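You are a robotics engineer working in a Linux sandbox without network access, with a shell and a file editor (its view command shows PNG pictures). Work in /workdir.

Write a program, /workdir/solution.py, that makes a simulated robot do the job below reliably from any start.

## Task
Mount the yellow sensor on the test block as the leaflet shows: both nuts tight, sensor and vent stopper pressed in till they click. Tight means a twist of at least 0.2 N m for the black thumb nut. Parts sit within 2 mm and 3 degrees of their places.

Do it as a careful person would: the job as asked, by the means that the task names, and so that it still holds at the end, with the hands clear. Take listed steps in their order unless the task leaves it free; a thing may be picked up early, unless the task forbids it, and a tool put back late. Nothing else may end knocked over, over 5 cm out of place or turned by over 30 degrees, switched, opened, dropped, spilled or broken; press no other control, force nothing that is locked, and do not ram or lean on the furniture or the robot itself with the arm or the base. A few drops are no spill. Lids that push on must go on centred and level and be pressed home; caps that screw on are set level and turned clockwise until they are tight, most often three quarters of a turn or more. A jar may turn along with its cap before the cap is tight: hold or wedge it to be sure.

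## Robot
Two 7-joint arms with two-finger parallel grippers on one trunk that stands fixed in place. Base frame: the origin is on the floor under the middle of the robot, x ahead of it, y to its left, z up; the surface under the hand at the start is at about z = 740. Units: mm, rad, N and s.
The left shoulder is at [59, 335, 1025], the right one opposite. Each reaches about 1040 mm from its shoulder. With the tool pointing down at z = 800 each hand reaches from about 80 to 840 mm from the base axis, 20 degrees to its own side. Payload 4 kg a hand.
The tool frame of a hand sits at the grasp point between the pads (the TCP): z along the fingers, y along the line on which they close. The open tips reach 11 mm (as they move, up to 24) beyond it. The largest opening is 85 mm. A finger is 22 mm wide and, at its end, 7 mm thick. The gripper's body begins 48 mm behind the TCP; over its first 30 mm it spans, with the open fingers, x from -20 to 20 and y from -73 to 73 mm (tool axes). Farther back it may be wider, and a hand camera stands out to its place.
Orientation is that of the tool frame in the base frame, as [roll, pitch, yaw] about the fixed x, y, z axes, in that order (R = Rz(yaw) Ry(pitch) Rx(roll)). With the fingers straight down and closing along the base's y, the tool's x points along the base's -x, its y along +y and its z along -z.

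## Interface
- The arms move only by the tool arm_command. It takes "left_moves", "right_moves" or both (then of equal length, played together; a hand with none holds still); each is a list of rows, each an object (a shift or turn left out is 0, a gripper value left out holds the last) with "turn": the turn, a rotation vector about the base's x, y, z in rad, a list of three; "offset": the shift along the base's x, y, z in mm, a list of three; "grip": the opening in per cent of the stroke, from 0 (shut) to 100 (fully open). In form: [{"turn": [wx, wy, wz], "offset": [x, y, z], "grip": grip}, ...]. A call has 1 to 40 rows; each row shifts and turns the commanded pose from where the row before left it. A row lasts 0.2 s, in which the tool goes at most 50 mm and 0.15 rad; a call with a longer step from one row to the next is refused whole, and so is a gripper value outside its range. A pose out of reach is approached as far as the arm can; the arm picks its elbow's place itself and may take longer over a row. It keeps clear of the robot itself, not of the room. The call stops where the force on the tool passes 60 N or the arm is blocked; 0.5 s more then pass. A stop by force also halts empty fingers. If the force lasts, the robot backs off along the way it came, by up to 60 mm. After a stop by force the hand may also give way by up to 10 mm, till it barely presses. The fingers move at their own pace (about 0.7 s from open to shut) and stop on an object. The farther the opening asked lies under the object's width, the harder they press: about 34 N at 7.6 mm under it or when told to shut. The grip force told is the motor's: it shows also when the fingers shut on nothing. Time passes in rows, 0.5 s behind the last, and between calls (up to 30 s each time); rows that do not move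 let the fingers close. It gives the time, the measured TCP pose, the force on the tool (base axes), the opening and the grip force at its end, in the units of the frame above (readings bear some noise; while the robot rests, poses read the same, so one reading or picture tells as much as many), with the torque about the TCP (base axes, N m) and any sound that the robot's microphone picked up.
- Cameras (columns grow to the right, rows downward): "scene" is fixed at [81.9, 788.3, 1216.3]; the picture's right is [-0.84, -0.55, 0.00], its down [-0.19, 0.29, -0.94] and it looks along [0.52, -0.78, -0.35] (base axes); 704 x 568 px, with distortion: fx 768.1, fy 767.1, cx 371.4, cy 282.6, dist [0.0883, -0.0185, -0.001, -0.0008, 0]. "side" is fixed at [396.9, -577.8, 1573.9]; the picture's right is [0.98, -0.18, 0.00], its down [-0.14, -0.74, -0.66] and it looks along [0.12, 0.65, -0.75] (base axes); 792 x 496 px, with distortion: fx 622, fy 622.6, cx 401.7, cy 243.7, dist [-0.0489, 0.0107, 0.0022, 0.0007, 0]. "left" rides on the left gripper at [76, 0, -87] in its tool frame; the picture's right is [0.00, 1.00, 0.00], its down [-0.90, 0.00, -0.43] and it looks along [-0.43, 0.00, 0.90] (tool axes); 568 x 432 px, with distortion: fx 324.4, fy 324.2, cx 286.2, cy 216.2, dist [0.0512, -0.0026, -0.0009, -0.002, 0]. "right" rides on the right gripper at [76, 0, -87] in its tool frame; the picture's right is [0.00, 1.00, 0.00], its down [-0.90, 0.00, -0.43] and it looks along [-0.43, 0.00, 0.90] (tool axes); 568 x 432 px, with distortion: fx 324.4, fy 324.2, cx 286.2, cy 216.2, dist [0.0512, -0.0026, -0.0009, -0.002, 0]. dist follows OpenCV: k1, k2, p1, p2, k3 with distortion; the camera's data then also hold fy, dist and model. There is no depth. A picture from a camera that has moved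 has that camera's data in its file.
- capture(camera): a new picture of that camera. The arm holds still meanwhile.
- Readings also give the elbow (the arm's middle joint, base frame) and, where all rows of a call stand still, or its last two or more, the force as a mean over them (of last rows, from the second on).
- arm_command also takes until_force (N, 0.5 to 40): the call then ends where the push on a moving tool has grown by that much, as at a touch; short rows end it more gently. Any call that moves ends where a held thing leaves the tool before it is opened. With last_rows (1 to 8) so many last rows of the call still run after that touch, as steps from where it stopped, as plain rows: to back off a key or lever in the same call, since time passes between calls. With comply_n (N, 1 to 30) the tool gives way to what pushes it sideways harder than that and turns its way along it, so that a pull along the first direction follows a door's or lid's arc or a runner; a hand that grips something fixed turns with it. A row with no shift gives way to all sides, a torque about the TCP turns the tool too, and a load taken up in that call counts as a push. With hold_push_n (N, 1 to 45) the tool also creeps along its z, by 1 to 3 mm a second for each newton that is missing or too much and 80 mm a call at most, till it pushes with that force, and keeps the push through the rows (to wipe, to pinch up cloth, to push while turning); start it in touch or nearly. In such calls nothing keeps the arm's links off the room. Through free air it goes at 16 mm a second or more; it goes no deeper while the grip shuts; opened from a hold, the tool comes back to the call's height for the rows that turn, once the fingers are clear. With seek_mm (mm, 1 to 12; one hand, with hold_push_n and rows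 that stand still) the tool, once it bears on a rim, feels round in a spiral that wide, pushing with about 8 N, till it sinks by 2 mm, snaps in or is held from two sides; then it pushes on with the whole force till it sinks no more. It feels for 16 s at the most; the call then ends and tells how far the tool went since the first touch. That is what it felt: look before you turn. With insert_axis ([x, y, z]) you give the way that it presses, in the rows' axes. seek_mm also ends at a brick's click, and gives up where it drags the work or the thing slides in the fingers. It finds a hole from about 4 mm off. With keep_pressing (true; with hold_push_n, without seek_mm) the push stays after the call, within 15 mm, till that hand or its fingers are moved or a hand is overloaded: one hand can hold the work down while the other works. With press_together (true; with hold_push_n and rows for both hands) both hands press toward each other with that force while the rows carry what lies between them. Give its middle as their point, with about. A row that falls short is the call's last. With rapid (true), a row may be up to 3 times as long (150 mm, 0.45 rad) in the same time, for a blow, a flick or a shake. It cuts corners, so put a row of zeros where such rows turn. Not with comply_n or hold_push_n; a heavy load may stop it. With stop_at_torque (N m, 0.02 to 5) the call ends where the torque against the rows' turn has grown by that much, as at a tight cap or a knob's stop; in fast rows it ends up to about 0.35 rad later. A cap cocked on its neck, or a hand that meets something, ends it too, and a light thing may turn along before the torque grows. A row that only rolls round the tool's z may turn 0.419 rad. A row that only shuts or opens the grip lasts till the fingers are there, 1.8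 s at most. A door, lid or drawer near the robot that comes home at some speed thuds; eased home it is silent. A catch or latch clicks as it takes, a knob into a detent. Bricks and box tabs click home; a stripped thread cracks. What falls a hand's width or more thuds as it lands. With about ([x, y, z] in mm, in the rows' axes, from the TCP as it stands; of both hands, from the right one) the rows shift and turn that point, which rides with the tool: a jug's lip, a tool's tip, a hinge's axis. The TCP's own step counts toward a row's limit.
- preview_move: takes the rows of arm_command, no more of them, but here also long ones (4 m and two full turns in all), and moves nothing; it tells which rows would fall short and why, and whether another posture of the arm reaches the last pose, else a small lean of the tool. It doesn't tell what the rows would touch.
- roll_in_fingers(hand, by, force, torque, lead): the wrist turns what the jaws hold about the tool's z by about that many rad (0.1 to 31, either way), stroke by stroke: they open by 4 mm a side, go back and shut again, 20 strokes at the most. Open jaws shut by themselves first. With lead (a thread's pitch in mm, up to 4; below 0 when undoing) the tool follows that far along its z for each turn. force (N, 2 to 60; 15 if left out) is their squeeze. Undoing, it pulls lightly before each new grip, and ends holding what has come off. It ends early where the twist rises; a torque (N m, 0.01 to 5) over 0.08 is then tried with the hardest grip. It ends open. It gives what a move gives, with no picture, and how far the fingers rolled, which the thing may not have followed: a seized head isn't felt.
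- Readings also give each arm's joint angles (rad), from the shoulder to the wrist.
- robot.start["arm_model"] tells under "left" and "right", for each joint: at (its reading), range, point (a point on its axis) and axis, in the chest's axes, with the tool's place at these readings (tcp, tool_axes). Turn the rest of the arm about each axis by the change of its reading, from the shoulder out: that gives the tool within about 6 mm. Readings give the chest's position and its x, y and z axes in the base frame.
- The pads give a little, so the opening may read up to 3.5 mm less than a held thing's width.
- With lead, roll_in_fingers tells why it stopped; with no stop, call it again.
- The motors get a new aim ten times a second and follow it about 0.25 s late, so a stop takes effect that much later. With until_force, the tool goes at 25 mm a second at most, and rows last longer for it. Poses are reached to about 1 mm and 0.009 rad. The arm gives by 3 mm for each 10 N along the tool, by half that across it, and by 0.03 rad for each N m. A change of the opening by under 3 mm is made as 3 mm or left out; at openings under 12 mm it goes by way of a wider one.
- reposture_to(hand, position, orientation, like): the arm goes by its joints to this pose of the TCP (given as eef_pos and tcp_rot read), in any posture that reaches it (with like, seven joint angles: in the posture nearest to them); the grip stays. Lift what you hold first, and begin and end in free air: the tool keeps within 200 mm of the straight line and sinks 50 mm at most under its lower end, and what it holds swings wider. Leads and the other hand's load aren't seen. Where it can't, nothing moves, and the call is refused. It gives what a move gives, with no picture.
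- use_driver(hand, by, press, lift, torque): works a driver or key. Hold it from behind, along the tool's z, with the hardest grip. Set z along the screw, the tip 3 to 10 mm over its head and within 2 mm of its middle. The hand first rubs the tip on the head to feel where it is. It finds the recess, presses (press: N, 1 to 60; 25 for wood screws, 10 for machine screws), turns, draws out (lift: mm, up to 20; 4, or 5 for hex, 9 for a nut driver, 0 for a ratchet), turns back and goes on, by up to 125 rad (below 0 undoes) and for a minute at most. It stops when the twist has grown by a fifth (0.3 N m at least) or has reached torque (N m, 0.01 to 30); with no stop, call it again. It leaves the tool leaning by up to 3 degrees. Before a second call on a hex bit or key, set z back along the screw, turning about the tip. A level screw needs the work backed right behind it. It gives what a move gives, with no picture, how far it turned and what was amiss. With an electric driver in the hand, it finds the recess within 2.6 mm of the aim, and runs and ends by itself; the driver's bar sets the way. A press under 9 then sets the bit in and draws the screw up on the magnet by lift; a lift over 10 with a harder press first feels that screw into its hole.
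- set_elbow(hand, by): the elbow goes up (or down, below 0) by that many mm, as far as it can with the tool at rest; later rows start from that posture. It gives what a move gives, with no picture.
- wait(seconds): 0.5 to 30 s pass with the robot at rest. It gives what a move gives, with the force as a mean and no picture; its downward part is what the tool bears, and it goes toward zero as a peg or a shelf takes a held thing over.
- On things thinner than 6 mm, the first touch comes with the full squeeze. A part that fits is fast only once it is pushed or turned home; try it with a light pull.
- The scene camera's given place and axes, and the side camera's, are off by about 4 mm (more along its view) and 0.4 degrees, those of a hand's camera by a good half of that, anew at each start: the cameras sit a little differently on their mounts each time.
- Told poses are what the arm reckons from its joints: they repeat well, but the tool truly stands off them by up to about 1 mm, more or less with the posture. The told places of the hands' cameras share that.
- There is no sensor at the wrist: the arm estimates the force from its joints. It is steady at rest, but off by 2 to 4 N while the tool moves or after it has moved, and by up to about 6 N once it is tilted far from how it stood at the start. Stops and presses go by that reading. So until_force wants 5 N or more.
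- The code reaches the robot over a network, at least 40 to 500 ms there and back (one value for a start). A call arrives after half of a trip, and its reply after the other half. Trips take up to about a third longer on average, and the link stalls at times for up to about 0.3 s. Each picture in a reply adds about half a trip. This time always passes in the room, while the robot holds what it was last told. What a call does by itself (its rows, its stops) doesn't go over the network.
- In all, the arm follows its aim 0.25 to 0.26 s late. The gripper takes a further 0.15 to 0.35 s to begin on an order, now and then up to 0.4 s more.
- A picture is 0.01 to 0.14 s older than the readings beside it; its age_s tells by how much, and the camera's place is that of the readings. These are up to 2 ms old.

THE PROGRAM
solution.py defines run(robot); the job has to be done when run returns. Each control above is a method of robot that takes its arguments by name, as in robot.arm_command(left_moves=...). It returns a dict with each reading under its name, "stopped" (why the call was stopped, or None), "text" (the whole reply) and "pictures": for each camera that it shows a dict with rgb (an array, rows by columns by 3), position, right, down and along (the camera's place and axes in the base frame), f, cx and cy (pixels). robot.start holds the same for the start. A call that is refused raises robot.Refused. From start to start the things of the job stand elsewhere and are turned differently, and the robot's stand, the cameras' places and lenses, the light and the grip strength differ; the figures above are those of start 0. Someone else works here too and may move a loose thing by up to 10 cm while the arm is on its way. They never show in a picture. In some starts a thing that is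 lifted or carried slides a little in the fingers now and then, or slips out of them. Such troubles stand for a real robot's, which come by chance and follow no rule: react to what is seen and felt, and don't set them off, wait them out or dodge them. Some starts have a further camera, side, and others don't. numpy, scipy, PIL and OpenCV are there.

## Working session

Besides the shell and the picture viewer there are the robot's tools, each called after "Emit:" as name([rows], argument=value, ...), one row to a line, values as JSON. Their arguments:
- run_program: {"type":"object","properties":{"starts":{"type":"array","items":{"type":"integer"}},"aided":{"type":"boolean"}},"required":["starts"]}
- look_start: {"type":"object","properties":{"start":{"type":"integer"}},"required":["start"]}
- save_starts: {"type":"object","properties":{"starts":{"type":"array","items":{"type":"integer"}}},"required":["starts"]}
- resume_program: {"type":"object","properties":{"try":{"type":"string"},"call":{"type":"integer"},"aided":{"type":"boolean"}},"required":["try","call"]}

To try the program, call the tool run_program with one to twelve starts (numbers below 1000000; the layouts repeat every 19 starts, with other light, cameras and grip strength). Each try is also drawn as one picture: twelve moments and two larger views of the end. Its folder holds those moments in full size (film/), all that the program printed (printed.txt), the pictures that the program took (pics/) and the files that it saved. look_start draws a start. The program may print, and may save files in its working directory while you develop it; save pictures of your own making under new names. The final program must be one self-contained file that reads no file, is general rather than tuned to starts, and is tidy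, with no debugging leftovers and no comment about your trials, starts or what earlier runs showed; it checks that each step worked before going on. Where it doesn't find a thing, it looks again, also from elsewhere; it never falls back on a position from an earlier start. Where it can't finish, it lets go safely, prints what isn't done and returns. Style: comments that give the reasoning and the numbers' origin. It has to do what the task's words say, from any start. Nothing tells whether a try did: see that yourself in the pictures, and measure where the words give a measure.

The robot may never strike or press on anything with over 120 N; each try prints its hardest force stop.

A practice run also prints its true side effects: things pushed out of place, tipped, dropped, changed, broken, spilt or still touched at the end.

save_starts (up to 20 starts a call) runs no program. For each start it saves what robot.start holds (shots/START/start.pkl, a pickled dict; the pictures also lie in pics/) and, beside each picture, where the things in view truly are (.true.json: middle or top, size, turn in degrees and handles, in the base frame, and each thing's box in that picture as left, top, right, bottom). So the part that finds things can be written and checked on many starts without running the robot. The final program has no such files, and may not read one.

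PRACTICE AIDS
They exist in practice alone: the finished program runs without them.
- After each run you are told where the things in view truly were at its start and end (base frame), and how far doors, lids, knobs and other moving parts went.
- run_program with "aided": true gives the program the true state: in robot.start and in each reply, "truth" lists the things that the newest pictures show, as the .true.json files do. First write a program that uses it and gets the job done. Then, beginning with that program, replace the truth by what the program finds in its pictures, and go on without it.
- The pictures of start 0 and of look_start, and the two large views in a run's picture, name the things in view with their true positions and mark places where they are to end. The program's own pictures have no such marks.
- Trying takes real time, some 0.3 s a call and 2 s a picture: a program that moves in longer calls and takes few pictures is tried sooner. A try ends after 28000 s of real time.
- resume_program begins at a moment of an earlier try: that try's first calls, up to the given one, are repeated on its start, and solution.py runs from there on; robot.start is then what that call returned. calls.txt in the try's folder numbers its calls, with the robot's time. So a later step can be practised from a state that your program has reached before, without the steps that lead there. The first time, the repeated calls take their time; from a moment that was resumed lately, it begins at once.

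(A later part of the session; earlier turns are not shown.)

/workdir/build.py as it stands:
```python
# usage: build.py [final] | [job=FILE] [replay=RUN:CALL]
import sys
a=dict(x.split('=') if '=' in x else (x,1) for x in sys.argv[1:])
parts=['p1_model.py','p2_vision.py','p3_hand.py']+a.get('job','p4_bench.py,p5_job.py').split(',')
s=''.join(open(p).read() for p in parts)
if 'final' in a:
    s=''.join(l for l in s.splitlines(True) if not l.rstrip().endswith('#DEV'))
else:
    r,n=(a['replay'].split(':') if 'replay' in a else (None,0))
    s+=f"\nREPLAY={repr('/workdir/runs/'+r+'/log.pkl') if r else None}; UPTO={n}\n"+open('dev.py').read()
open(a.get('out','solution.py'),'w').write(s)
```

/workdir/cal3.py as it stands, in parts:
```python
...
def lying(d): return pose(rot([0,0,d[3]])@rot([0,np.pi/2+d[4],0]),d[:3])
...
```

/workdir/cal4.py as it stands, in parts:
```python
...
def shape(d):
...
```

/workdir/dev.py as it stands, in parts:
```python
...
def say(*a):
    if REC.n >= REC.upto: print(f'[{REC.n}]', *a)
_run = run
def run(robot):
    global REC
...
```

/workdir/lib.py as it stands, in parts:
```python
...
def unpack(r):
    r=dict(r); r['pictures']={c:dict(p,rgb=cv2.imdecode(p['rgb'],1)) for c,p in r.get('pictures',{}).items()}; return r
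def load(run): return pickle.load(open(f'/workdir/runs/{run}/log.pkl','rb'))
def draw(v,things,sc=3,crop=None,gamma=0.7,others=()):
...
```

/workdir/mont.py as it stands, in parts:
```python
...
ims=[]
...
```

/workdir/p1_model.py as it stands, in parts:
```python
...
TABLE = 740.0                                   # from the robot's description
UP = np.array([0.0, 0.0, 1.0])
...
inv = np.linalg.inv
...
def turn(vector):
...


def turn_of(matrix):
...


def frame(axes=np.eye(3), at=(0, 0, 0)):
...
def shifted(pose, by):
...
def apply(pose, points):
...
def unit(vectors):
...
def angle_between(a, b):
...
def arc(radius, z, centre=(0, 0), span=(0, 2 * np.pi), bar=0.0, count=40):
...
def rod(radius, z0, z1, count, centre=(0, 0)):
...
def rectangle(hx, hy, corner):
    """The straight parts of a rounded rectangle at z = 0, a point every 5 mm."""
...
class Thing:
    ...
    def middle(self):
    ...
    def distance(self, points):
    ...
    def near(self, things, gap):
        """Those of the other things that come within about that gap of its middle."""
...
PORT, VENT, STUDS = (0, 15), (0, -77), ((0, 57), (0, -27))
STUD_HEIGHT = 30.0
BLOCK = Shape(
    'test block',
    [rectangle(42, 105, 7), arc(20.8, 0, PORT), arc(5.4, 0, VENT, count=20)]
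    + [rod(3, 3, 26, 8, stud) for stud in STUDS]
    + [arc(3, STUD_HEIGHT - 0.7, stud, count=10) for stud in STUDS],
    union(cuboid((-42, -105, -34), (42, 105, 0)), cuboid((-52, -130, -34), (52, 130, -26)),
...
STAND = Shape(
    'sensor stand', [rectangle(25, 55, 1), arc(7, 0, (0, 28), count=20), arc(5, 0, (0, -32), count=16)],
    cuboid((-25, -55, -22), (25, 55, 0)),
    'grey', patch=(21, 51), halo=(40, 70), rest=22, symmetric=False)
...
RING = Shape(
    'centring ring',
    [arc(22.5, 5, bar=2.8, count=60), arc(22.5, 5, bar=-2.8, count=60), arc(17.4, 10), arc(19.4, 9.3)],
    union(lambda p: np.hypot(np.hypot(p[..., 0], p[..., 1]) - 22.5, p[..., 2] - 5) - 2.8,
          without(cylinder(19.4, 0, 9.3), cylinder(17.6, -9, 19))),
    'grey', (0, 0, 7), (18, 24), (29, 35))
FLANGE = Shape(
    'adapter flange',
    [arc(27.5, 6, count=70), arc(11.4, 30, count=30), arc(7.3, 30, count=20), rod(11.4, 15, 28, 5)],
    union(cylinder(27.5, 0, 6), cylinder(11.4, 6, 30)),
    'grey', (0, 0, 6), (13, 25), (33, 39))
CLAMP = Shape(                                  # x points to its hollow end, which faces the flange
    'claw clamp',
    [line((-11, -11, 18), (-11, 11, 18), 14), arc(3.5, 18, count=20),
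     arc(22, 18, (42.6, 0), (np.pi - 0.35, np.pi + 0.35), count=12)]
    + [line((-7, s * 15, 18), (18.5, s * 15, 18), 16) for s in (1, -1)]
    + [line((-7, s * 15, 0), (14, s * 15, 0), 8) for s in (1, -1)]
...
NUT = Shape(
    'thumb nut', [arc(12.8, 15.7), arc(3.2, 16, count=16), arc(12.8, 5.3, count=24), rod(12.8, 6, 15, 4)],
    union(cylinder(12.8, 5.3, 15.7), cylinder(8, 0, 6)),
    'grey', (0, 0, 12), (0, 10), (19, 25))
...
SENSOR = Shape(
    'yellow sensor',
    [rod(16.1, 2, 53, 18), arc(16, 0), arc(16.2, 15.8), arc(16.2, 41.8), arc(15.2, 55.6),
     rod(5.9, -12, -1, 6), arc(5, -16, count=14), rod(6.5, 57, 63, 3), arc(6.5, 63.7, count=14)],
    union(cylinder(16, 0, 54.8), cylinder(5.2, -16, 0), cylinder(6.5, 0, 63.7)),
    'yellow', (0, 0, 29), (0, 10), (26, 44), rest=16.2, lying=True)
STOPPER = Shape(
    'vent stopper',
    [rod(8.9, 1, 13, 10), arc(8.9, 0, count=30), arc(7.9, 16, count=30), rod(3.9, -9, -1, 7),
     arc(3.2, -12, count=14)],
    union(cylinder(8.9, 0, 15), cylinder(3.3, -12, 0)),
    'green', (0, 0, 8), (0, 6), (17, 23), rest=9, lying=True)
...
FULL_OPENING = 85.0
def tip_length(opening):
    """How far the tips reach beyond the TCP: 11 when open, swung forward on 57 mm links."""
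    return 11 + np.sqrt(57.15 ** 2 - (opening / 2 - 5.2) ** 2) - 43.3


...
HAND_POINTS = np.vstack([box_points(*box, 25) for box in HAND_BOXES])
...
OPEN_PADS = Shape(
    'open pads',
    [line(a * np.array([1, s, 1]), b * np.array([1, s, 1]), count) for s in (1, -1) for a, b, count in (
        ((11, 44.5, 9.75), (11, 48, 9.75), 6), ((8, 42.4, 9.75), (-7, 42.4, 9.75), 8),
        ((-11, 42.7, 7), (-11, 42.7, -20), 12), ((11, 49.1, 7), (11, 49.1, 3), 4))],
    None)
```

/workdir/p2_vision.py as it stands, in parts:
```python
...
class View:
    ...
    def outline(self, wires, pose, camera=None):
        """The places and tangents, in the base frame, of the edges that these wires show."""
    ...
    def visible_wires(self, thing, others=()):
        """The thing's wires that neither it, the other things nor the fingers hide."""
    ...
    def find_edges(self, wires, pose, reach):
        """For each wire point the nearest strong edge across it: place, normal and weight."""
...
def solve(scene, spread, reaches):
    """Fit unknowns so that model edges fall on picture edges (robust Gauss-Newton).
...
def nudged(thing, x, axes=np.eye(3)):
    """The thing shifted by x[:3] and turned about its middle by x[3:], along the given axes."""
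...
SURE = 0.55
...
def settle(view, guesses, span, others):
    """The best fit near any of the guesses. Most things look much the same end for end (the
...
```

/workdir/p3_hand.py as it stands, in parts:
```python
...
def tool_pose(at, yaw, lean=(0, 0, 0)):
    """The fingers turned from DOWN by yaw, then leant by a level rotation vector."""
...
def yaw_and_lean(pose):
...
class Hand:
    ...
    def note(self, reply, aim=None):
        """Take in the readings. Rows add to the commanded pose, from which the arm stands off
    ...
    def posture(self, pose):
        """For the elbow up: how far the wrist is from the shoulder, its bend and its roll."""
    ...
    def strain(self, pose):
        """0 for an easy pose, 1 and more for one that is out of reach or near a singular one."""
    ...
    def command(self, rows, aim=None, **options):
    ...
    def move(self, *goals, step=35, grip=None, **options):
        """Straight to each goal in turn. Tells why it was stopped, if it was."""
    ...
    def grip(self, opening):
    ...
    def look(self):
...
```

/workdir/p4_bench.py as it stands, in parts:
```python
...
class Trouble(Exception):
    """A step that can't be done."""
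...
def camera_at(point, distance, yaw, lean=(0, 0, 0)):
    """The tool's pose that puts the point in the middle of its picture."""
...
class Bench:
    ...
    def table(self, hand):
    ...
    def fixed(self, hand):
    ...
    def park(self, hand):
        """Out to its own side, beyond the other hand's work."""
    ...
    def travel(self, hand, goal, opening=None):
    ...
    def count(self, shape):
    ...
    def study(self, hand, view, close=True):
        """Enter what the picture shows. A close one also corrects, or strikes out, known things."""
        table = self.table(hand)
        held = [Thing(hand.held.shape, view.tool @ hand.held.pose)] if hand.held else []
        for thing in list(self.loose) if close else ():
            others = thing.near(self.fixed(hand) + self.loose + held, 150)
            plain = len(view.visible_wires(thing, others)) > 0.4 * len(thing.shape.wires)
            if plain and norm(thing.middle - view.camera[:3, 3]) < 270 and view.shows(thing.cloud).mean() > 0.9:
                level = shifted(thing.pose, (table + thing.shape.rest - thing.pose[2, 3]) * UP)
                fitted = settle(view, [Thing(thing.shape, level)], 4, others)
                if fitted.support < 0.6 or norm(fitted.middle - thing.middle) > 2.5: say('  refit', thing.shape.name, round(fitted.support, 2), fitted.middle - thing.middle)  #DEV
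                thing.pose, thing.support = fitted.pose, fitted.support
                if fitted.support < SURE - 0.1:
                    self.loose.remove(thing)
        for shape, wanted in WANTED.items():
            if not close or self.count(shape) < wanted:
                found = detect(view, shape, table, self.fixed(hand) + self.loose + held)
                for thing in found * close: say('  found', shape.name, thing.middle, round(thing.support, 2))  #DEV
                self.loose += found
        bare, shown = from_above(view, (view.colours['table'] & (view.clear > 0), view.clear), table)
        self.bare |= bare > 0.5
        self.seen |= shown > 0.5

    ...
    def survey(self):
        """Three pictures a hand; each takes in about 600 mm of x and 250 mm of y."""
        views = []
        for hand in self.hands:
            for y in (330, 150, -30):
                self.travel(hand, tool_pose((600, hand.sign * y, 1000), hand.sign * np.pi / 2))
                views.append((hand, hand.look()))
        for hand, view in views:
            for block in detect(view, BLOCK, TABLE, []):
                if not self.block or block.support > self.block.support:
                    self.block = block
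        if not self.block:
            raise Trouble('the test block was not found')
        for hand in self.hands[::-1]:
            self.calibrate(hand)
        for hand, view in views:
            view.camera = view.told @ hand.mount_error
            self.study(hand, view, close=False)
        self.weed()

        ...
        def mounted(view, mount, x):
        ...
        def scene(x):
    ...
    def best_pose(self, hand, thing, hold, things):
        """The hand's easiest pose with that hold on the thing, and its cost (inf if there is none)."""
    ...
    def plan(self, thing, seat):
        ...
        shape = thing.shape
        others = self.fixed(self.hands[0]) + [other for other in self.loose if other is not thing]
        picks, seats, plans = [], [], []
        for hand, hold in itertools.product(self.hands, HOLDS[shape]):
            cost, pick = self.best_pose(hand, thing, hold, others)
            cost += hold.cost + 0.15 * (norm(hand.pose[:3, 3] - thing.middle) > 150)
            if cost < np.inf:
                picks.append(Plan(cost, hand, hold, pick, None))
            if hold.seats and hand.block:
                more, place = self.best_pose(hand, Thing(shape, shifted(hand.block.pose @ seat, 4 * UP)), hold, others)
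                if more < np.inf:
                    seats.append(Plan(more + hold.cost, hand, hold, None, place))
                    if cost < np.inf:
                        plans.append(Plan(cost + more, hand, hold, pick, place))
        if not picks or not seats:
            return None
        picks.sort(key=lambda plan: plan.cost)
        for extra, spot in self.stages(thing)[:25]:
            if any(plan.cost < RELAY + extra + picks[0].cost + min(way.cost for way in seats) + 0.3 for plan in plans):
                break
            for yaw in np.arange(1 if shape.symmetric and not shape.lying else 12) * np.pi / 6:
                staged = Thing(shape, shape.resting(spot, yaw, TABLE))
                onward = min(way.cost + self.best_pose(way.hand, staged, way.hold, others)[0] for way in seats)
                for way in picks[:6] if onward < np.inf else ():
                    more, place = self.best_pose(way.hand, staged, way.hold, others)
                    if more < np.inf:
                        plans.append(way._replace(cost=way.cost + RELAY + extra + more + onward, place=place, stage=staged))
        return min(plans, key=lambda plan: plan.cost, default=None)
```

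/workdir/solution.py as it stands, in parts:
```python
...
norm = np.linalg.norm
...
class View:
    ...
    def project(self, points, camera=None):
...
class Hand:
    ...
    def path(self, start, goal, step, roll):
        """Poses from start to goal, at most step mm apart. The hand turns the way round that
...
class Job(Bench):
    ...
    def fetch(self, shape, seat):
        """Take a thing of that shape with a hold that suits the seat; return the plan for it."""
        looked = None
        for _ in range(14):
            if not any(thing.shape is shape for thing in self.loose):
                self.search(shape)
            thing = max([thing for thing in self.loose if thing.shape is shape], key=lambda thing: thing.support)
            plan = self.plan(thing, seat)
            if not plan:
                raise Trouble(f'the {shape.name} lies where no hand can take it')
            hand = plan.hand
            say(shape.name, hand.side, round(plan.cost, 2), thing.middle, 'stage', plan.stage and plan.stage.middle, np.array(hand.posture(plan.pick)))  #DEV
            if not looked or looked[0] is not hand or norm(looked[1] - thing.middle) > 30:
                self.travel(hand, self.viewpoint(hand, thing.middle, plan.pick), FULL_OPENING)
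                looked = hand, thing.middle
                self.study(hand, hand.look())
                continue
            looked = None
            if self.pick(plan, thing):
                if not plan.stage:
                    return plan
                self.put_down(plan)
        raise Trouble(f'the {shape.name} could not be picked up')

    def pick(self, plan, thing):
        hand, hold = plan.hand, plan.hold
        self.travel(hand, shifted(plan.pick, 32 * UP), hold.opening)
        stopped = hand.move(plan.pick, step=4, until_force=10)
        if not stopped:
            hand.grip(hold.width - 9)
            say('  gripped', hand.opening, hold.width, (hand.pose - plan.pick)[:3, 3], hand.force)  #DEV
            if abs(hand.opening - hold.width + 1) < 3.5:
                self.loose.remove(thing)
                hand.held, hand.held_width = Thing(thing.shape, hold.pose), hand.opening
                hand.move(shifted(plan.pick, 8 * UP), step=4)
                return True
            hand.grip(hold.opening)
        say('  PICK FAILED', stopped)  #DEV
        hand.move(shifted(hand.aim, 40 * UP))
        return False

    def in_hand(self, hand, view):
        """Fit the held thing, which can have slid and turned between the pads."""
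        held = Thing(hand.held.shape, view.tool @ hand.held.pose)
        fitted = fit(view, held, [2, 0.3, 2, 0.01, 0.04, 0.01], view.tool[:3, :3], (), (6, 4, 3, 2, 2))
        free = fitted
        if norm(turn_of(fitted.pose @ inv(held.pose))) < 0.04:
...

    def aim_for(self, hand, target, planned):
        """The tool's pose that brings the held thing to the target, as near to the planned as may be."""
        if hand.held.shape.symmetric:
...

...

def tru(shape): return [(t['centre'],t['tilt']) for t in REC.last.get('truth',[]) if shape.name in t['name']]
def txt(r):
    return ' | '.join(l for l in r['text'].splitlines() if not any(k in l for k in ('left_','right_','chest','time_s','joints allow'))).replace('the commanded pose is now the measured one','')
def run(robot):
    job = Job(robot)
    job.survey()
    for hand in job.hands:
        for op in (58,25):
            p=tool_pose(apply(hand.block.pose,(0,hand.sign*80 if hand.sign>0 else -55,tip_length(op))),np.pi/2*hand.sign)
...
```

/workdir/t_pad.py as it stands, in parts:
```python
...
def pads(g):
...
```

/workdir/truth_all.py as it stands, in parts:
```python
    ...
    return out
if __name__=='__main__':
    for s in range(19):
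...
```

Emit:
resume_program(try="013_start15", call=124, aided=true)

```text
start 15: the program ran to its end; ended at 363 s after 13 calls; force stops 0; side effects: none; picture: runs/014_start15/film.png
truly, at the start (base frame, mm): centring ring middle [647.0, 285.0, 745.0], turned -179.0 degrees; adapter flange middle [444.0, 201.0, 755.0], turned -32.0 degrees; claw clamp middle [665.0, -251.0, 749.0], turned -63.0 degrees; claw clamp middle [538.0, -171.0, 749.0], turned 142.0 degrees; black thumb nut middle [484.0, 26.0, 748.0], turned -23.0 degrees; black thumb nut middle [675.0, -62.0, 748.0], turned 67.0 degrees; yellow sensor middle [507.0, 373.0, 756.0], turned -66.0 degrees; vent stopper middle [447.0, 95.0, 749.0], turned -153.0 degrees
truly, at the end (base frame, mm): centring ring middle [581.0, 80.0, 776.0], turned 165.0 degrees; adapter flange middle [581.0, 80.0, 793.0], turned -43.0 degrees; claw clamp middle [665.0, -251.0, 749.0], turned -63.0 degrees; claw clamp middle [538.0, -171.0, 749.0], turned 142.0 degrees; black thumb nut middle [484.0, 26.0, 748.0], turned -23.0 degrees; black thumb nut middle [675.0, -62.0, 748.0], turned 67.0 degrees; yellow sensor middle [581.0, 80.0, 832.0], turned 85.0 degrees; vent stopper middle [580.0, -12.0, 776.0], turned -138.0 degrees; sensor stand middle [720.0, 190.0, 751.0], turned -90.0 degrees; sensor leaflet middle [900.0, 131.0, 873.0], turned -85.0 degrees; red scrap tray middle [610.0, 560.0, 754.0], turned -90.0 degrees
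[124]   seated 0.83 [-0.02  0.17  0.95] [ 0.03 -1.33 -0.01] [([580.0, -12.0, 777.0], 0)]
[128] 5  [ 0.32  0.29 -0.2 ] [-1.2 -1.5  4.4] [([580.0, -12.0, 777.0], 0)] ['chest position', 'chest axes', 'truth', 'pictures'] None
[129] 10  [ 0.52  0.29 -0.3 ] [-3.  -2.6 10.4] [([580.0, -12.0, 777.0], 1)] ['chest position', 'chest axes', 'truth', 'pictures'] None
[130] 15  [ 0.52  0.29 -0.4 ] [-3.4 -3.2 14.6] [([580.0, -12.0, 777.0], 1)] ['chest position', 'chest axes', 'truth', 'pictures'] None
[131] 20 heard: snap [ 0.62 -0.01 -1.5 ] [-5.5 -4.6 20. ] [([580.0, -12.0, 776.0], 1)] ['chest axes', 'heard', 'truth', 'pictures'] snap
[132] 25  [ 0.92 -0.01 -1.6 ] [-6.6 -5.4 25.3] [([580.0, -12.0, 776.0], 1)] ['chest position', 'chest axes', 'truth', 'pictures'] None
[133] 30  [ 1.12 -0.01 -1.6 ] [-8.3 -6.4 29.8] [([580.0, -12.0, 776.0], 1)] ['chest position', 'chest axes', 'truth', 'pictures'] None
[134] 35  [ 1.82 -0.01 -1.5 ] [-10.3  -7.9  35.8] [([580.0, -12.0, 776.0], 1)] ['chest position', 'chest axes', 'truth', 'pictures'] None
[137]   seated 0.73 [0.22 0.08 1.17] [-2.04 -0.11  0.01] [([580.0, -12.0, 776.0], 0)]
cpu 27 calls 137
```

```bash
cd /workdir; P=runs/013_start15/pics; C=134,100,434,400; python3 mont.py v/a.png 4 1 $P/112_left.png:$C $P/119_left.png:$C $P/126_left.png:$C $P/130_left.png:$C $P/133_left.png:$C $P/140_left.png:$C $P/147_left.png:$C $P/151_left.png:$C
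```

```text
(no output)
```

View /workdir/v/a.png

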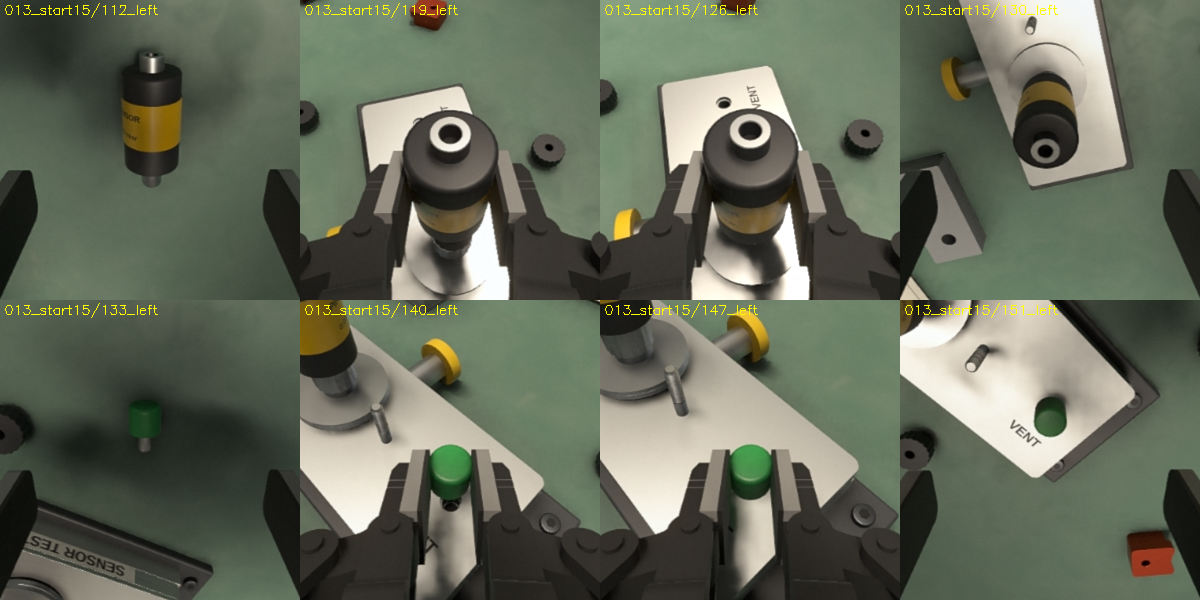

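```bash
cd /workdir; cat > off.py <<'E'
# offline replay of a run's log through that run's own solution (or the current one); collects fit() calls
import sys,pickle,io,contextlib
def replay(run,src=None,upto=None,hook=None,quiet=True):
    code=open(src or f'/workdir/runs/{run}/solution.py').read()
    G={'__name__':'sol'}; exec(code,G)
    log=pickle.load(open(f'/workdir/runs/{run}/log.pkl','rb'))
    class End(BaseException): pass
    class R:
        class Refused(Exception): pass
        def __getattr__(s,n): raise End
    G['REC']=G['_Rec'](R(),log,upto or len(log)-1)
    if not quiet: G['say']=lambda *a: print(f"[{G['REC'].n}]",*a)
    else: G['say']=lambda *a: None
    if hook: hook(G)
    try: G['_run'](G['REC'])
    except End: pass
    return G
def collect(run):
    F=[]
    def hook(G):
        f0=G['fit']
        def fit(view,thing,*a,**k):
            r=f0(view,thing,*a,**k); F.append((G['REC'].n,view,view.camera.copy(),r)); return r
        G['fit']=fit
    G=replay(run,hook=hook); return G,F
E
python3 - <<'E'
import sys; sys.path.insert(0,'/workdir')
exec(open('/workdir/lib.py').read())
from off import *
G,F=collect('014_start15')
L=load('014_start15')
best={}
for n,v,cam,t in F:
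    if t.shape.name in('yellow sensor','vent stopper') and n>70 and t.support>best.get((n,t.shape.name),(0,))[0]: best[n,t.shape.name]=(t.support,cam,t.pose,v.tool)
pickle.dump({k:(*b,unpack(L[k[0]][2])['pictures'],[x[2] for x in L[:k[0]] if 'left_width' in x[2]][-1]) for k,b in best.items()},open('v/lying.pkl','wb'))
ims=[]
for n,v,cam,t in F:
    b=best.get((n,t.shape.name))
    if b and b[2] is t.pose:
        c=v.project(t.middle).astype(int); r=int(min(100,(50 if 'sens' in t.shape.name else 20)*324/norm(t.middle-cam[:3,3])))
        im=draw(v,[t],4,(max(c[0]-r,0),max(c[1]-r,0),c[0]+r,c[1]+r)); ims.append(cv2.resize(im,(340,340),interpolation=cv2.INTER_AREA)); print(n,t.shape.name,round(t.support,2))
while len(ims)%4: ims.append(0*ims[0])
cv2.imwrite('v/a.png',np.vstack([np.hstack(ims[k:k+4]) for k in range(0,len(ims),4)]))
E
```

```text
75 vent stopper 0.47
90 yellow sensor 0.71
96 yellow sensor 0.75
106 yellow sensor 0.84
108 vent stopper 0.59
114 vent stopper 0.9
124 vent stopper 0.83
137 vent stopper 0.73
```

View /workdir/v/a.png

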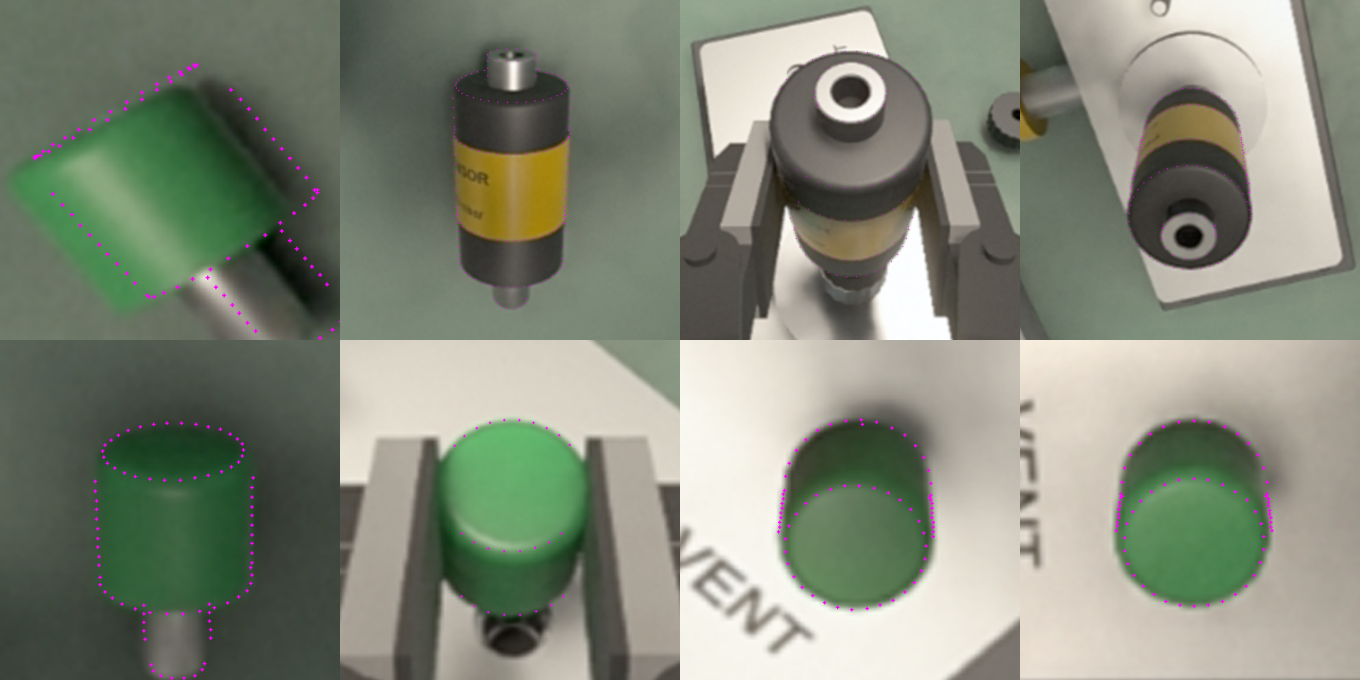

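```bash
cd /workdir; cat > t_dims.py <<'E'
exec(open('lib.py').read())
from off import replay
from scipy.optimize import least_squares
from scipy.sparse import lil_matrix
C=[]
for run in sys.argv[1:]:
    got=[]
    def hook(G):
        s0=G['solve']
        def solve_(scene,spread,reaches):
            x,sup=s0(scene,spread,reaches)
            if len(spread)>20: got.append(scene(x))
            return x,sup
        G['solve']=solve_
    replay(run,upto=32,hook=hook); C+=got
def block(g):
    hx,hy,pr,py,s1,s2,vy,vr,sr,sh=g
    r=rectangle(42,105,7); r[:,0]*=hx/42; r[:,1]*=hy/105
    return np.vstack([r,arc(pr,0,(0,py)),arc(vr,0,(0,vy),count=20)]+[rod(sr,3,26,8,(0,s)) for s in(s1,s2)]+[arc(sr,sh,(0,s),count=10) for s in (s1,s2)])
g0=np.array([42,105,20.8,15,57,-27,-77,5.4,3,29.3])
D=[]
for c in C:
    rows=[]
    for v,cam,t,_ in c:
        v.camera=cam; W=t.shape.wires; vis=v.visible_wires(t); idx=np.array([i for i,w in enumerate(W) if (vis==w).all(1).any()])
        rows.append((v,cam,t.pose,t.shape.name=='test block',idx,*v.find_edges(W[idx],t.pose,2)))
    D.append(rows)
def res(p,k,zs):
    g=g0+p[:10]; x=p[10:]; W=block(g); out=[]
    for j,(v,cam,pose,isb,idx,px,n,w) in enumerate(D[k]):
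        cam=cam@frame(turn(x[3:6]*1e-3),x[:3])
        if isb: cam=shifted(cam,x[12+3*(j//2):15+3*(j//2)]); pose=frame(turn(x[9:12]*1e-3)@pose[:3,:3],pose[:3,3]+x[6:9]); z=pose[2,3]
        pts=v.outline((W if isb else OPEN_PADS.wires)[idx],pose,cam)[0]
        m=((v.project(pts,cam)-px)*n).sum(1); out.append(np.sqrt(w)*m/np.sqrt(1+np.abs(m)/.4))
    return np.concatenate(out+[x[:3]/2,x[3:6]/4,x[9:11]/1,x[11:12]/20,x[12:]/.2,[(z-774)/zs]]),z
for zs in (100,0.1):
    P=np.zeros(10+24*len(D))
    for it in range(4):
        H=np.eye(len(P))*1e-6; b=np.zeros(len(P)); H[:10,:10]+=np.eye(10)/4; b[:10]+=P[:10]/4; cost=0;Z=[]
        for k in range(len(D)):
            ii=np.r_[0:10,10+24*k:34+24*k]; r,z=res(P[ii],k,zs); cost+=r@r; Z.append(z)
            J=np.array([(res(P[ii]+1e-3*e,k,zs)[0]-r)/1e-3 for e in np.eye(34)]).T
            H[np.ix_(ii,ii)]+=J.T@J; b[ii]+=J.T@r
        P-=np.linalg.solve(H,b)
    print(zs,round(cost,1),g0+P[:10],np.array(Z),P[10:].reshape(-1,24)[:,:3].mean(0))
E
python3 t_dims.py 006_start0 006_start13 007_start14 013_start15
```

```text
100 275.7 [ 42.02 105.    21.04  14.94  57.05 -27.01 -77.09   5.21   2.96  29.12] [774.03 775.17 774.73 774.81 775.25 774.52 774.65 775.22] [-0.01  0.   -0.  ]
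0.1 336.2 [ 42.13 105.27  21.12  14.96  57.16 -27.08 -77.31   5.23   2.97  29.35] [773.93 774.15 774.06 774.07 774.07 774.01 774.04 774.16] [-0.01  0.09 -0.02]
```

```bash
cd /workdir; python3 - <<'E'
s=open('p1_model.py').read()
s=s.replace('''    """How far the tips reach beyond the TCP: 11 when open, swung forward on 57 mm links."""
    return 11 + np.sqrt''','''    """How far the tips reach beyond the TCP before they bear: 10.2 when open (their give of
    about 0.8 taken off), and more as they swing forward on their 57 mm links."""
    return 10.2 + np.sqrt''')
s=s.replace("arc(20.8, 0, PORT), arc(5.4, 0, VENT, count=20)","arc(21, 0, PORT), arc(5.2, 0, VENT, count=20)").replace("STUD_HEIGHT - 0.7","29.2").replace("STUD_HEIGHT = 30.0\n","")
open('p1_model.py','w').write(s)
s=open('p4_bench.py').read()
s=s.replace("fitted = settle(view, [Thing(thing.shape, level)], 4, others)","guesses = [nudged(Thing(thing.shape, level), np.r_[0, 0, 0, 0, 0, a]) for a in (0, 0.06, -0.06)]\n                fitted = settle(view, guesses, 5, others)")
s=s.replace("if hold.seats and hand.block:","if hold.seats and hand.block and seat is not None:")
s=s.replace("        if not picks or not seats:\n            return None\n","        if not picks or (seat is not None and not seats):\n            return None\n")
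s=s.replace("min(way.cost for way in seats) + 0.3 for plan","min((way.cost for way in seats), default=0) + 0.3 for plan")
s=s.replace("onward = min(way.cost + self.best_pose(way.hand, staged, way.hold, others)[0] for way in seats)","onward = min((way.cost + self.best_pose(way.hand, staged, way.hold, others)[0] for way in seats), default=0)")
open('p4_bench.py','w').write(s)
E
cat > p5_job.py <<'E'


# ---------------------------------------------------------------------------- the job

def seat_at(xy, z, yaw=0.0):
    return frame(turn(yaw * UP), (*xy, z))


class Job(Bench):

    # ------------------------------------------------------------------------ fetching

    def viewpoint(self, hand, point, yaw, distance=180):
        """A pose in reach, leaning as little as may be, from which the camera looks at the point."""
        outward = np.cross(unit((point - hand.shoulder) * (1, 1, 0)), UP)
        poses = [camera_at(point, distance, yaw, k * 0.13 * outward) for k in range(6)]
        return min(poses, key=lambda pose: 5 * max(hand.strain(pose) - 0.8, 0) + angle_between(pose[:3, 2], -UP))

    def search(self, shape, near):
        """Look over the bench from two sides, outward from where the thing may be, till one is found."""
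        wanted = self.count(shape) + 1
        stations = sorted(([x, y, TABLE] for x in (440, 600, 760) for y in (-330, -110, 110, 330)),
                          key=lambda station: norm(station - near))
        for side, point in [(1, near), (-1, near)] + list(itertools.product((1, -1), stations)):
            hand = self.hands[int(point[1] < 0)]
            self.travel(hand, self.viewpoint(hand, np.array(point), side * hand.sign * np.pi / 2, 280), FULL_OPENING)
            self.study(hand, hand.look())
            if self.count(shape) >= wanted:
                return
        raise Trouble(f'the {shape.name} was not found')

    def fetch(self, shape, seat):
        """Take a thing of that shape with a hold that suits the seat; return the plan for it."""
        looked = None
        for _ in range(14):
            if not any(thing.shape is shape for thing in self.loose):
                self.search(shape, self.last_seen)
            things = sorted([thing for thing in self.loose if thing.shape is shape], key=lambda thing: -thing.support)
            # If there is no room for the fingers, a part that lies in the way is moved first.
            choices = [(thing, seat) for thing in things] \
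                + [(other, None) for other in things[0].near(self.loose, 45) if other.shape is not STAND]
            thing, plan = next(((thing, plan) for thing, to in choices if (plan := self.plan(thing, to))), (None, None))
            if not plan:
                raise Trouble(f'the {shape.name} lies where no hand can take it')
            hand, self.last_seen = plan.hand, thing.middle
            if not looked or looked[0] is not hand or norm(looked[1] - thing.middle) > 30:
                self.travel(hand, self.viewpoint(hand, thing.middle, yaw_and_lean(plan.pick)[0]), FULL_OPENING)
                looked = hand, thing.middle
                self.study(hand, hand.look())
                continue
            say(thing.shape.name, hand.side, round(plan.cost, 2), thing.middle, round(thing.support, 2), 'stage', plan.stage and plan.stage.middle[:2], np.array(hand.posture(plan.pick)))  #DEV
            looked = None
            if self.pick(plan, thing):
                if not plan.stage:
                    return plan
                self.put_down(plan)
        raise Trouble(f'the {shape.name} could not be picked up')

    def pick(self, plan, thing):
        hand, hold = plan.hand, plan.hold
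        self.travel(hand, shifted(plan.pick, 32 * UP), hold.opening)
        stopped = hand.move(plan.pick, step=4, until_force=10)
        if not stopped:
            hand.grip(hold.width - 9)
            if abs(hand.opening - hold.width + 1) < 3.5:
                self.loose.remove(thing)
                hand.held, hand.held_width = Thing(thing.shape, hold.pose), hand.opening
                hand.move(shifted(plan.pick, 8 * UP), step=4)
                return True
            hand.grip(hold.opening)
        say('  PICK FAILED', stopped, hand.opening, (hand.pose - plan.pick)[:3, 3], tru(thing.shape))  #DEV
        hand.move(shifted(hand.aim, 40 * UP))
        return False

    def in_hand(self, hand, view):
        """Fit the held thing, which can have slid and turned between the pads."""
        held = Thing(hand.held.shape, view.tool @ hand.held.pose)
        fitted = fit(view, held, [2, 0.3, 2, 0.01, 0.04, 0.01], view.tool[:3, :3], (), (6, 4, 3, 2, 2))
        free = fitted  #DEV
        if norm(turn_of(fitted.pose @ inv(held.pose))) < 0.04:
            fitted = fit(view, Thing(held.shape, shifted(held.pose, fitted.middle - held.middle)),
                         [1, 0.2, 1, 0.002, 0.003, 0.003], view.tool[:3, :3], (), (3, 2, 2))
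        pose = inv(view.tool) @ fitted.pose
        say('  in hand', round(fitted.support, 2), (fitted.middle - held.middle) @ view.tool[:3, :3], 'free', round(free.support, 2), np.degrees(turn_of(inv(view.tool) @ free.pose @ inv(hand.held.pose)))[1].round(1), 'w', hand.opening, 'true', true_err(fitted))  #DEV
        hand.held = Thing(held.shape, pose, fitted.support)

    def aim_for(self, hand, target, planned):
        """The tool's pose that brings the held thing to the target, as near to the planned as may be."""
        if hand.held.shape.symmetric:
            (a, b), (c, d) = (inv(target) @ planned @ hand.held.pose)[:2, :2]
            target = target @ frame(turn(np.arctan2(c - b, a + d) * UP))
        return target @ inv(hand.held.pose)

    def let_go(self, hand):
        hand.held = None
        hand.grip(hand.held_width + 10)
        hand.move(shifted(hand.aim, 20 * UP), step=10)

    def put_down(self, plan):
        hand = plan.hand
        self.travel(hand, shifted(plan.place, 25 * UP))
        self.in_hand(hand, hand.look())
        goal = self.aim_for(hand, shifted(plan.stage.pose, (self.table(hand) - TABLE) * UP), plan.place)
        hand.move(shifted(goal, 8 * UP))
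        hand.move(shifted(goal, -1 * UP), step=2, until_force=8)
        self.let_go(hand)
        self.loose.append(plan.stage)

    def recover(self):
        """After a thing has slipped out: back off, and note where it was lost."""
        hand = next(hand for hand in self.hands if hand.held)
        self.last_seen = np.r_[apply(hand.pose, hand.held.middle)[:2], TABLE]
        say('DROPPED', hand.held.shape.name, apply(hand.pose, hand.held.middle), 'block', self.block.middle[:2].round(), tru(hand.held.shape))  #DEV
        shape, hand.held = hand.held.shape, None
        hand.move(shifted(hand.pose, 50 * UP))
        self.travel(hand, self.viewpoint(hand, self.last_seen, yaw_and_lean(hand.pose)[0], 240), FULL_OPENING)
        self.study(hand, hand.look())
        say('  then', tru(shape))  #DEV

    # ------------------------------------------------------------------------ seating

    def block_in(self, hand, view, things):
        """The block as this very picture has it: the arm's readings are off by up to 1 mm, by posture."""
        block = fit(view, hand.block, [0.7, 0.7, 0.3, 1e-4, 1e-4, 0.002], others=things + self.fixed(hand)[1:])
        return block if block.support > SURE else hand.block

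    def insert(self, plan, seat, entry, slack):
        """Lower the held thing until it is within slack of its seat, which it begins to enter at
        the height entry. If it bears on a rim, feel for the hole; failing that, look again."""
        hand = plan.hand
        for _ in range(3):
            self.travel(hand, shifted(self.aim_for(hand, hand.block.pose @ seat, plan.place), (entry + 12) * UP))
            view = hand.look()
            self.in_hand(hand, view)
            block = self.block_in(hand, view, [Thing(hand.held.shape, view.tool @ hand.held.pose)])
            goal = self.aim_for(hand, block.pose @ seat, plan.place)
            hand.move(shifted(goal, (entry + 3) * UP), step=10)
            hand.move(shifted(goal, -2 * UP), step=2, until_force=8)
            short, before = (hand.pose - goal)[2, 3], np.inf
            say('  lowered', (hand.pose - goal)[:3, 3], hand.force)  #DEV
            while slack < short < min(before - 1.5, entry + 4):
                reply = hand.command([{}] * 5, hold_push_n=10, seek_mm=3, insert_axis=[0, 0, -1])
                short, before = (hand.pose - goal)[2, 3], short
                say('  seek', (hand.pose - goal)[:3, 3], hand.force, (reply['stopped'] or '')[30:70])  #DEV
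            if short <= slack:
                return True
            hand.move(shifted(hand.pose, (entry + 12 - short) * UP), step=4)
        return False

    def sits(self, hand, shape, seat, height=2.0):
        """Look whether the thing is in its place."""
        self.travel(hand, self.viewpoint(hand, apply(hand.block.pose @ seat, shape.middle), yaw_and_lean(hand.pose)[0]), FULL_OPENING)
        view = hand.look()
        guess = Thing(shape, hand.block.pose @ seat)
        block = self.block_in(hand, view, [guess])
        thing = fit(view, Thing(shape, block.pose @ seat), [1.5, 1.5, 1, 0.02, 0.02, 0.1], others=self.fixed(hand), reaches=(5, 4, 3, 2, 2))
        miss = inv(seat) @ inv(block.pose) @ thing.pose
        twist = turn_of(miss) * (1, 1, not shape.symmetric)
        say('  sits', round(thing.support, 2), miss[:3, 3], np.degrees(twist), tru(shape))  #DEV
        return thing.support > 0.45 and norm(miss[:2, 3]) < 2 and abs(miss[2, 3]) < height and norm(twist) < np.radians(3)

    def mount(self, shape, seat, entry, slack, fasten=None):
        for _ in range(6):
            try:
                plan = self.fetch(shape, seat)
                hand = plan.hand
                if not self.insert(plan, seat, entry, slack):
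                    raise Trouble(f'the {shape.name} does not go in')
            except Dropped:
                self.recover()
                continue
            if fasten:
                return fasten(hand, shape, seat)
            self.let_go(hand)
            if not self.sits(hand, shape, seat):
                say('NOT SEATED')  #DEV
            self.mounted.append(Thing(shape, seat))
            return

    def tighten(self, hand, shape, start):
        hand.held, rolled = None, 0
        axis = frame(tool_pose((0, 0, 0), yaw_and_lean(hand.pose)[0])[:3, :3], hand.pose[:3, 3])
        for call in range(7):
            reply = hand.note(self.robot.roll_in_fingers(hand=hand.side, by=31, force=15, torque=0.35, lead=1.0))
            rolled += reply['fingers rolled']
            say('  rolled', reply['fingers rolled'], (reply['stopped'] or '')[:30], (hand.pose - axis)[:3, 3], reply.get('heard'), tru(shape))  #DEV
            if 'twist' in (reply['stopped'] or '') and reply['fingers rolled'] < 0.3:
                break
            height = hand.block.pose[2, 3] + 30 + tip_length(25.6)
            hand.move(tool_pose((*hand.pose[:2, 3], height), yaw_and_lean(hand.pose)[0]), step=4)
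        hand.move(shifted(hand.aim, 20 * UP), step=10)
        seat = shifted(start, -7 * UP)
        if not self.sits(hand, shape, seat):
            say('NOT SEATED')  #DEV
        self.mounted.append(Thing(shape, seat))

    def press(self, hand, shape, seat):
        self.let_go(hand)
        if not self.sits(hand, shape, shifted(seat, UP), 3):
            say('NOT SEATED')  #DEV
        self.mounted.append(Thing(shape, seat))
        top = apply(hand.block.pose @ seat, (0, 0, shape.wires[:, 2].max() + tip_length(0)))
        poses = [(other, tool_pose(top, yaw)) for other in self.hands if other.block for yaw in np.arange(12) * np.pi / 6]
        hand, pose = min(poses, key=lambda way: way[0].strain(way[1]) ** 2 + 0.2 * (way[0] is not hand)
                         + 0.05 * abs(way[0].posture(way[1])[2] - way[0].joints[6])
                         + max(20 - min(thing.distance(apply(way[1], HAND_POINTS)).min() for thing in self.fixed(hand)), 0))
        pose = shifted(pose, apply(hand.block.pose @ seat, (0, 0, shape.wires[:, 2].max() + tip_length(0))) - top)
        self.travel(hand, shifted(pose, 25 * UP), 0)
        hand.move(shifted(pose, 5 * UP), step=10)
        for force in (10, 24, 32, 40):
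            reply = hand.command([{}] * 8, hold_push_n=force)
            say('  press', force, reply.get('heard'), (hand.pose - pose)[:3, 3], hand.force, tru(shape))  #DEV
            if 'snap' in str(reply.get('heard')):
                break
        hand.move(shifted(hand.pose, 30 * UP), step=10)


def run(robot):
    job = Job(robot)
    job.last_seen = np.array([600, 0, TABLE])
    try:
        job.survey()
        job.mount(RING, seat_at(PORT, -3.3), 3, 3.5)
        job.mount(FLANGE, seat_at(PORT, 4), 3, 1.5)
        for stud, yaw in zip(STUDS, (-np.pi / 2, np.pi / 2)):
            job.mount(CLAMP, seat_at(stud, 0, yaw), 30, 2)
        for stud in STUDS:
            job.mount(NUT, seat_at(stud, 25), 5, 1.5, job.tighten)
        job.mount(SENSOR, seat_at(PORT, 34), 16, 4, job.press)
        job.mount(STOPPER, seat_at(VENT, 0), 12, 5, job.press)
    except Trouble as trouble:
        print('Not done:', trouble)
    for hand in job.hands:
        job.park(hand)
E
python3 - <<'E'
s=open('/workdir/dev.py').read()
s=s.replace("_run = run\n",'''def tru(shape):
    return ' '.join('(%.0f,%.0f,%.0f y%.0f t%.0f)' % (*t['centre'], t['yaw'], t['tilt']) for t in REC.last.get('truth', []) if shape.name in t['name'])
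def true_err(thing):
    c = apply(thing.pose, {RING: (0, 0, 5), FLANGE: (0, 0, 15), CLAMP: (5.75, 0, 9), NUT: (0, 0, 8), SENSOR: (0, 0, 24), STOPPER: (0, 0, 2)}[thing.shape])
    e = [c - t['centre'] for t in REC.last.get('truth', []) if thing.shape.name in t['name']]
    return min(e, key=norm).round(1) if e else None
_run = run
''')
s=s.replace("    if REC.n >= REC.upto: print(f'[{REC.n}]', *a)","    if REC.n >= REC.upto:\n        print(f'[{REC.n}]', *a, file=open('trace.txt', 'a'))\n        if str(a[0]).strip()[:4].isupper(): print(f'[{REC.n}]', *a)")
open('/workdir/dev.py','w').write(s)
E
python3 build.py
```

```text
(no output)
```

Emit:
run_program(starts=[0,1,2,3], aided=true)

```text
start 0: the program ran to its end; ended at 948 s after 258 calls; force stops 0; side effects: none; picture: runs/015_start0/film.png
truly, at the start (base frame, mm): centring ring middle [493.0, 49.0, 745.0], turned -60.0 degrees; adapter flange middle [673.0, 326.0, 755.0], turned -147.0 degrees; claw clamp middle [418.0, -34.0, 749.0], turned -99.0 degrees; claw clamp middle [766.0, 5.0, 749.0], turned -40.0 degrees; black thumb nut middle [754.0, -143.0, 748.0], turned 97.0 degrees; black thumb nut middle [771.0, -255.0, 748.0], turned -82.0 degrees; yellow sensor middle [504.0, 150.0, 756.0], turned -67.0 degrees; vent stopper middle [519.0, 213.0, 749.0], turned -120.0 degrees; sensor stand middle [770.0, 240.0, 751.0], turned -90.0 degrees
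truly, at the end (base frame, mm): centring ring middle [630.0, 131.0, 776.0], turned -57.0 degrees; adapter flange middle [631.0, 130.0, 793.0], turned -178.0 degrees; claw clamp middle [629.0, 95.0, 783.0], turned -90.0 degrees; claw clamp middle [629.0, 167.0, 783.0], turned 90.0 degrees; black thumb nut middle [630.0, 88.0, 800.0], turned 54.0 degrees; black thumb nut middle [630.0, 172.0, 800.0], turned -44.0 degrees; yellow sensor middle [631.0, 130.0, 832.0], turned 73.0 degrees; vent stopper middle [630.0, 38.0, 776.0], turned -147.0 degrees; silver end plate middle [480.0, -560.0, 755.0], turned -90.0 degrees; black middle plate middle [480.0, -680.0, 745.0], turned -90.0 degrees; thin stator middle [580.0, -680.0, 749.0], turned -90.0 degrees; red scrap tray middle [660.0, 610.0, 754.0], turned -90.0 degrees; thick stator middle [680.0, -680.0, 753.0], turned -90.0 degrees
[66] DROPPED claw clamp [428.16 -25.7  844.4 ] block [631. 115.] (358,-29,758 y-66 t127) (766,5,749 y-40 t0)
[103] DROPPED claw clamp [448.35  12.93 843.4 ] block [631. 115.] (370,-172,751 y-139 t6) (629,167,783 y90 t0)
[133] DROPPED thumb nut [ 530.01 -160.52  776.25] block [631. 115.] (754,-143,748 y97 t0) (590,-185,748 y-44 t0)
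[158]   PICK FAILED None 33.6 [-0.15  0.24 -0.74] (726,-228,748 y94 t0) (532,-160,748 y-46 t0)
cpu 47 calls 258

start 1: the program ran to its end; ended at 329 s after 110 calls; force stops 0; side effects: none; picture: runs/015_start1/film.png
truly, at the start (base frame, mm): centring ring middle [598.0, 299.0, 745.0], turned 165.0 degrees; adapter flange middle [521.0, 110.0, 755.0], turned 71.0 degrees; claw clamp middle [790.0, -56.0, 749.0], turned 123.0 degrees; claw clamp middle [536.0, -226.0, 749.0], turned -44.0 degrees; black thumb nut middle [544.0, 19.0, 748.0], turned 21.0 degrees; black thumb nut middle [704.0, -222.0, 748.0], turned -175.0 degrees; yellow sensor middle [684.0, 323.0, 756.0], turned 61.0 degrees; vent stopper middle [674.0, 360.0, 749.0], turned 86.0 degrees; red scrap tray middle [660.0, 560.0, 754.0], turned -90.0 degrees
truly, at the end (base frame, mm): centring ring middle [630.0, 80.0, 776.0], turned 148.0 degrees; adapter flange middle [521.0, 110.0, 755.0], turned 71.0 degrees; claw clamp middle [790.0, -56.0, 749.0], turned 123.0 degrees; claw clamp middle [536.0, -226.0, 749.0], turned -44.0 degrees; black thumb nut middle [544.0, 19.0, 748.0], turned 21.0 degrees; black thumb nut middle [704.0, -222.0, 748.0], turned -175.0 degrees; yellow sensor middle [684.0, 323.0, 756.0], turned 61.0 degrees; vent stopper middle [674.0, 360.0, 749.0], turned 86.0 degrees; silver end plate middle [480.0, -610.0, 755.0], turned -90.0 degrees; black middle plate middle [480.0, -730.0, 745.0], turned -90.0 degrees; red scrap tray middle [660.0, 560.0, 754.0], turned -90.0 degrees; thin stator middle [580.0, -730.0, 749.0], turned -90.0 degrees
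[43] DROPPED centring ring [629.43  82.54 785.63] block [630.  64.] (629,81,776 y148 t1)
Not done: the centring ring was not found
cpu 35 calls 110

start 2: the program ran to its end; ended at 857 s after 201 calls; force stops 0; side effects: none; picture: runs/015_start2/film.png
truly, at the start (base frame, mm): centring ring middle [724.0, -15.0, 745.0], turned -35.0 degrees; adapter flange middle [453.0, -29.0, 755.0], turned -57.0 degrees; claw clamp middle [709.0, -98.0, 749.0], turned -29.0 degrees; claw clamp middle [534.0, -284.0, 749.0], turned 49.0 degrees; black thumb nut middle [604.0, -329.0, 748.0], turned 143.0 degrees; black thumb nut middle [716.0, -164.0, 748.0], turned 144.0 degrees; yellow sensor middle [620.0, 231.0, 756.0], turned -82.0 degrees; vent stopper middle [521.0, 266.0, 749.0], turned -129.0 degrees; sensor stand middle [720.0, 90.0, 751.0], turned -90.0 degrees
truly, at the end (base frame, mm): centring ring middle [581.0, -20.0, 776.0], turned -18.0 degrees; adapter flange middle [580.0, -21.0, 793.0], turned -41.0 degrees; claw clamp middle [580.0, -56.0, 783.0], turned -91.0 degrees; claw clamp middle [580.0, 16.0, 783.0], turned 91.0 degrees; black thumb nut middle [580.0, 22.0, 800.0], turned 158.0 degrees; black thumb nut middle [580.0, -62.0, 800.0], turned 154.0 degrees; yellow sensor middle [580.0, -21.0, 832.0], turned 59.0 degrees; vent stopper middle [580.0, -112.0, 776.0], turned -153.0 degrees; red scrap tray middle [610.0, 460.0, 754.0], turned -90.0 degrees; silver end plate middle [430.0, -710.0, 755.0], turned -90.0 degrees; black middle plate middle [430.0, -830.0, 745.0], turned -90.0 degrees
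cpu 41 calls 201

start 3: the program ran to its end; ended at 41 s after 15 calls; force stops 0; side effects: none; picture: runs/015_start3/film.png
truly, at the start (base frame, mm): centring ring middle [606.0, 397.0, 745.0], turned 62.0 degrees; adapter flange middle [386.0, 175.0, 755.0], turned -159.0 degrees; claw clamp middle [672.0, 48.0, 749.0], turned -107.0 degrees; claw clamp middle [716.0, -115.0, 749.0], turned -169.0 degrees; black thumb nut middle [462.0, 58.0, 748.0], turned 178.0 degrees; black thumb nut middle [656.0, -127.0, 748.0], turned 30.0 degrees; yellow sensor middle [605.0, 282.0, 756.0], turned -169.0 degrees; vent stopper middle [453.0, 357.0, 749.0], turned -61.0 degrees; red scrap tray middle [610.0, 610.0, 754.0], turned -90.0 degrees; sensor stand middle [720.0, 240.0, 751.0], turned -90.0 degrees
truly, at the end (base frame, mm): centring ring middle [606.0, 397.0, 745.0], turned 62.0 degrees; adapter flange middle [386.0, 175.0, 755.0], turned -159.0 degrees; claw clamp middle [672.0, 48.0, 749.0], turned -107.0 degrees; claw clamp middle [716.0, -115.0, 749.0], turned -169.0 degrees; black thumb nut middle [462.0, 58.0, 748.0], turned 178.0 degrees; black thumb nut middle [656.0, -127.0, 748.0], turned 30.0 degrees; yellow sensor middle [605.0, 282.0, 756.0], turned -169.0 degrees; vent stopper middle [453.0, 357.0, 749.0], turned -61.0 degrees; silver end plate middle [430.0, -560.0, 755.0], turned -90.0 degrees; black middle plate middle [430.0, -680.0, 745.0], turned -90.0 degrees; thin stator middle [530.0, -680.0, 749.0], turned -90.0 degrees; red scrap tray middle [610.0, 610.0, 754.0], turned -90.0 degrees; thick stator middle [630.0, -680.0, 753.0], turned -90.0 degrees
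Not done: the test block was not found
cpu 10 calls 15
```

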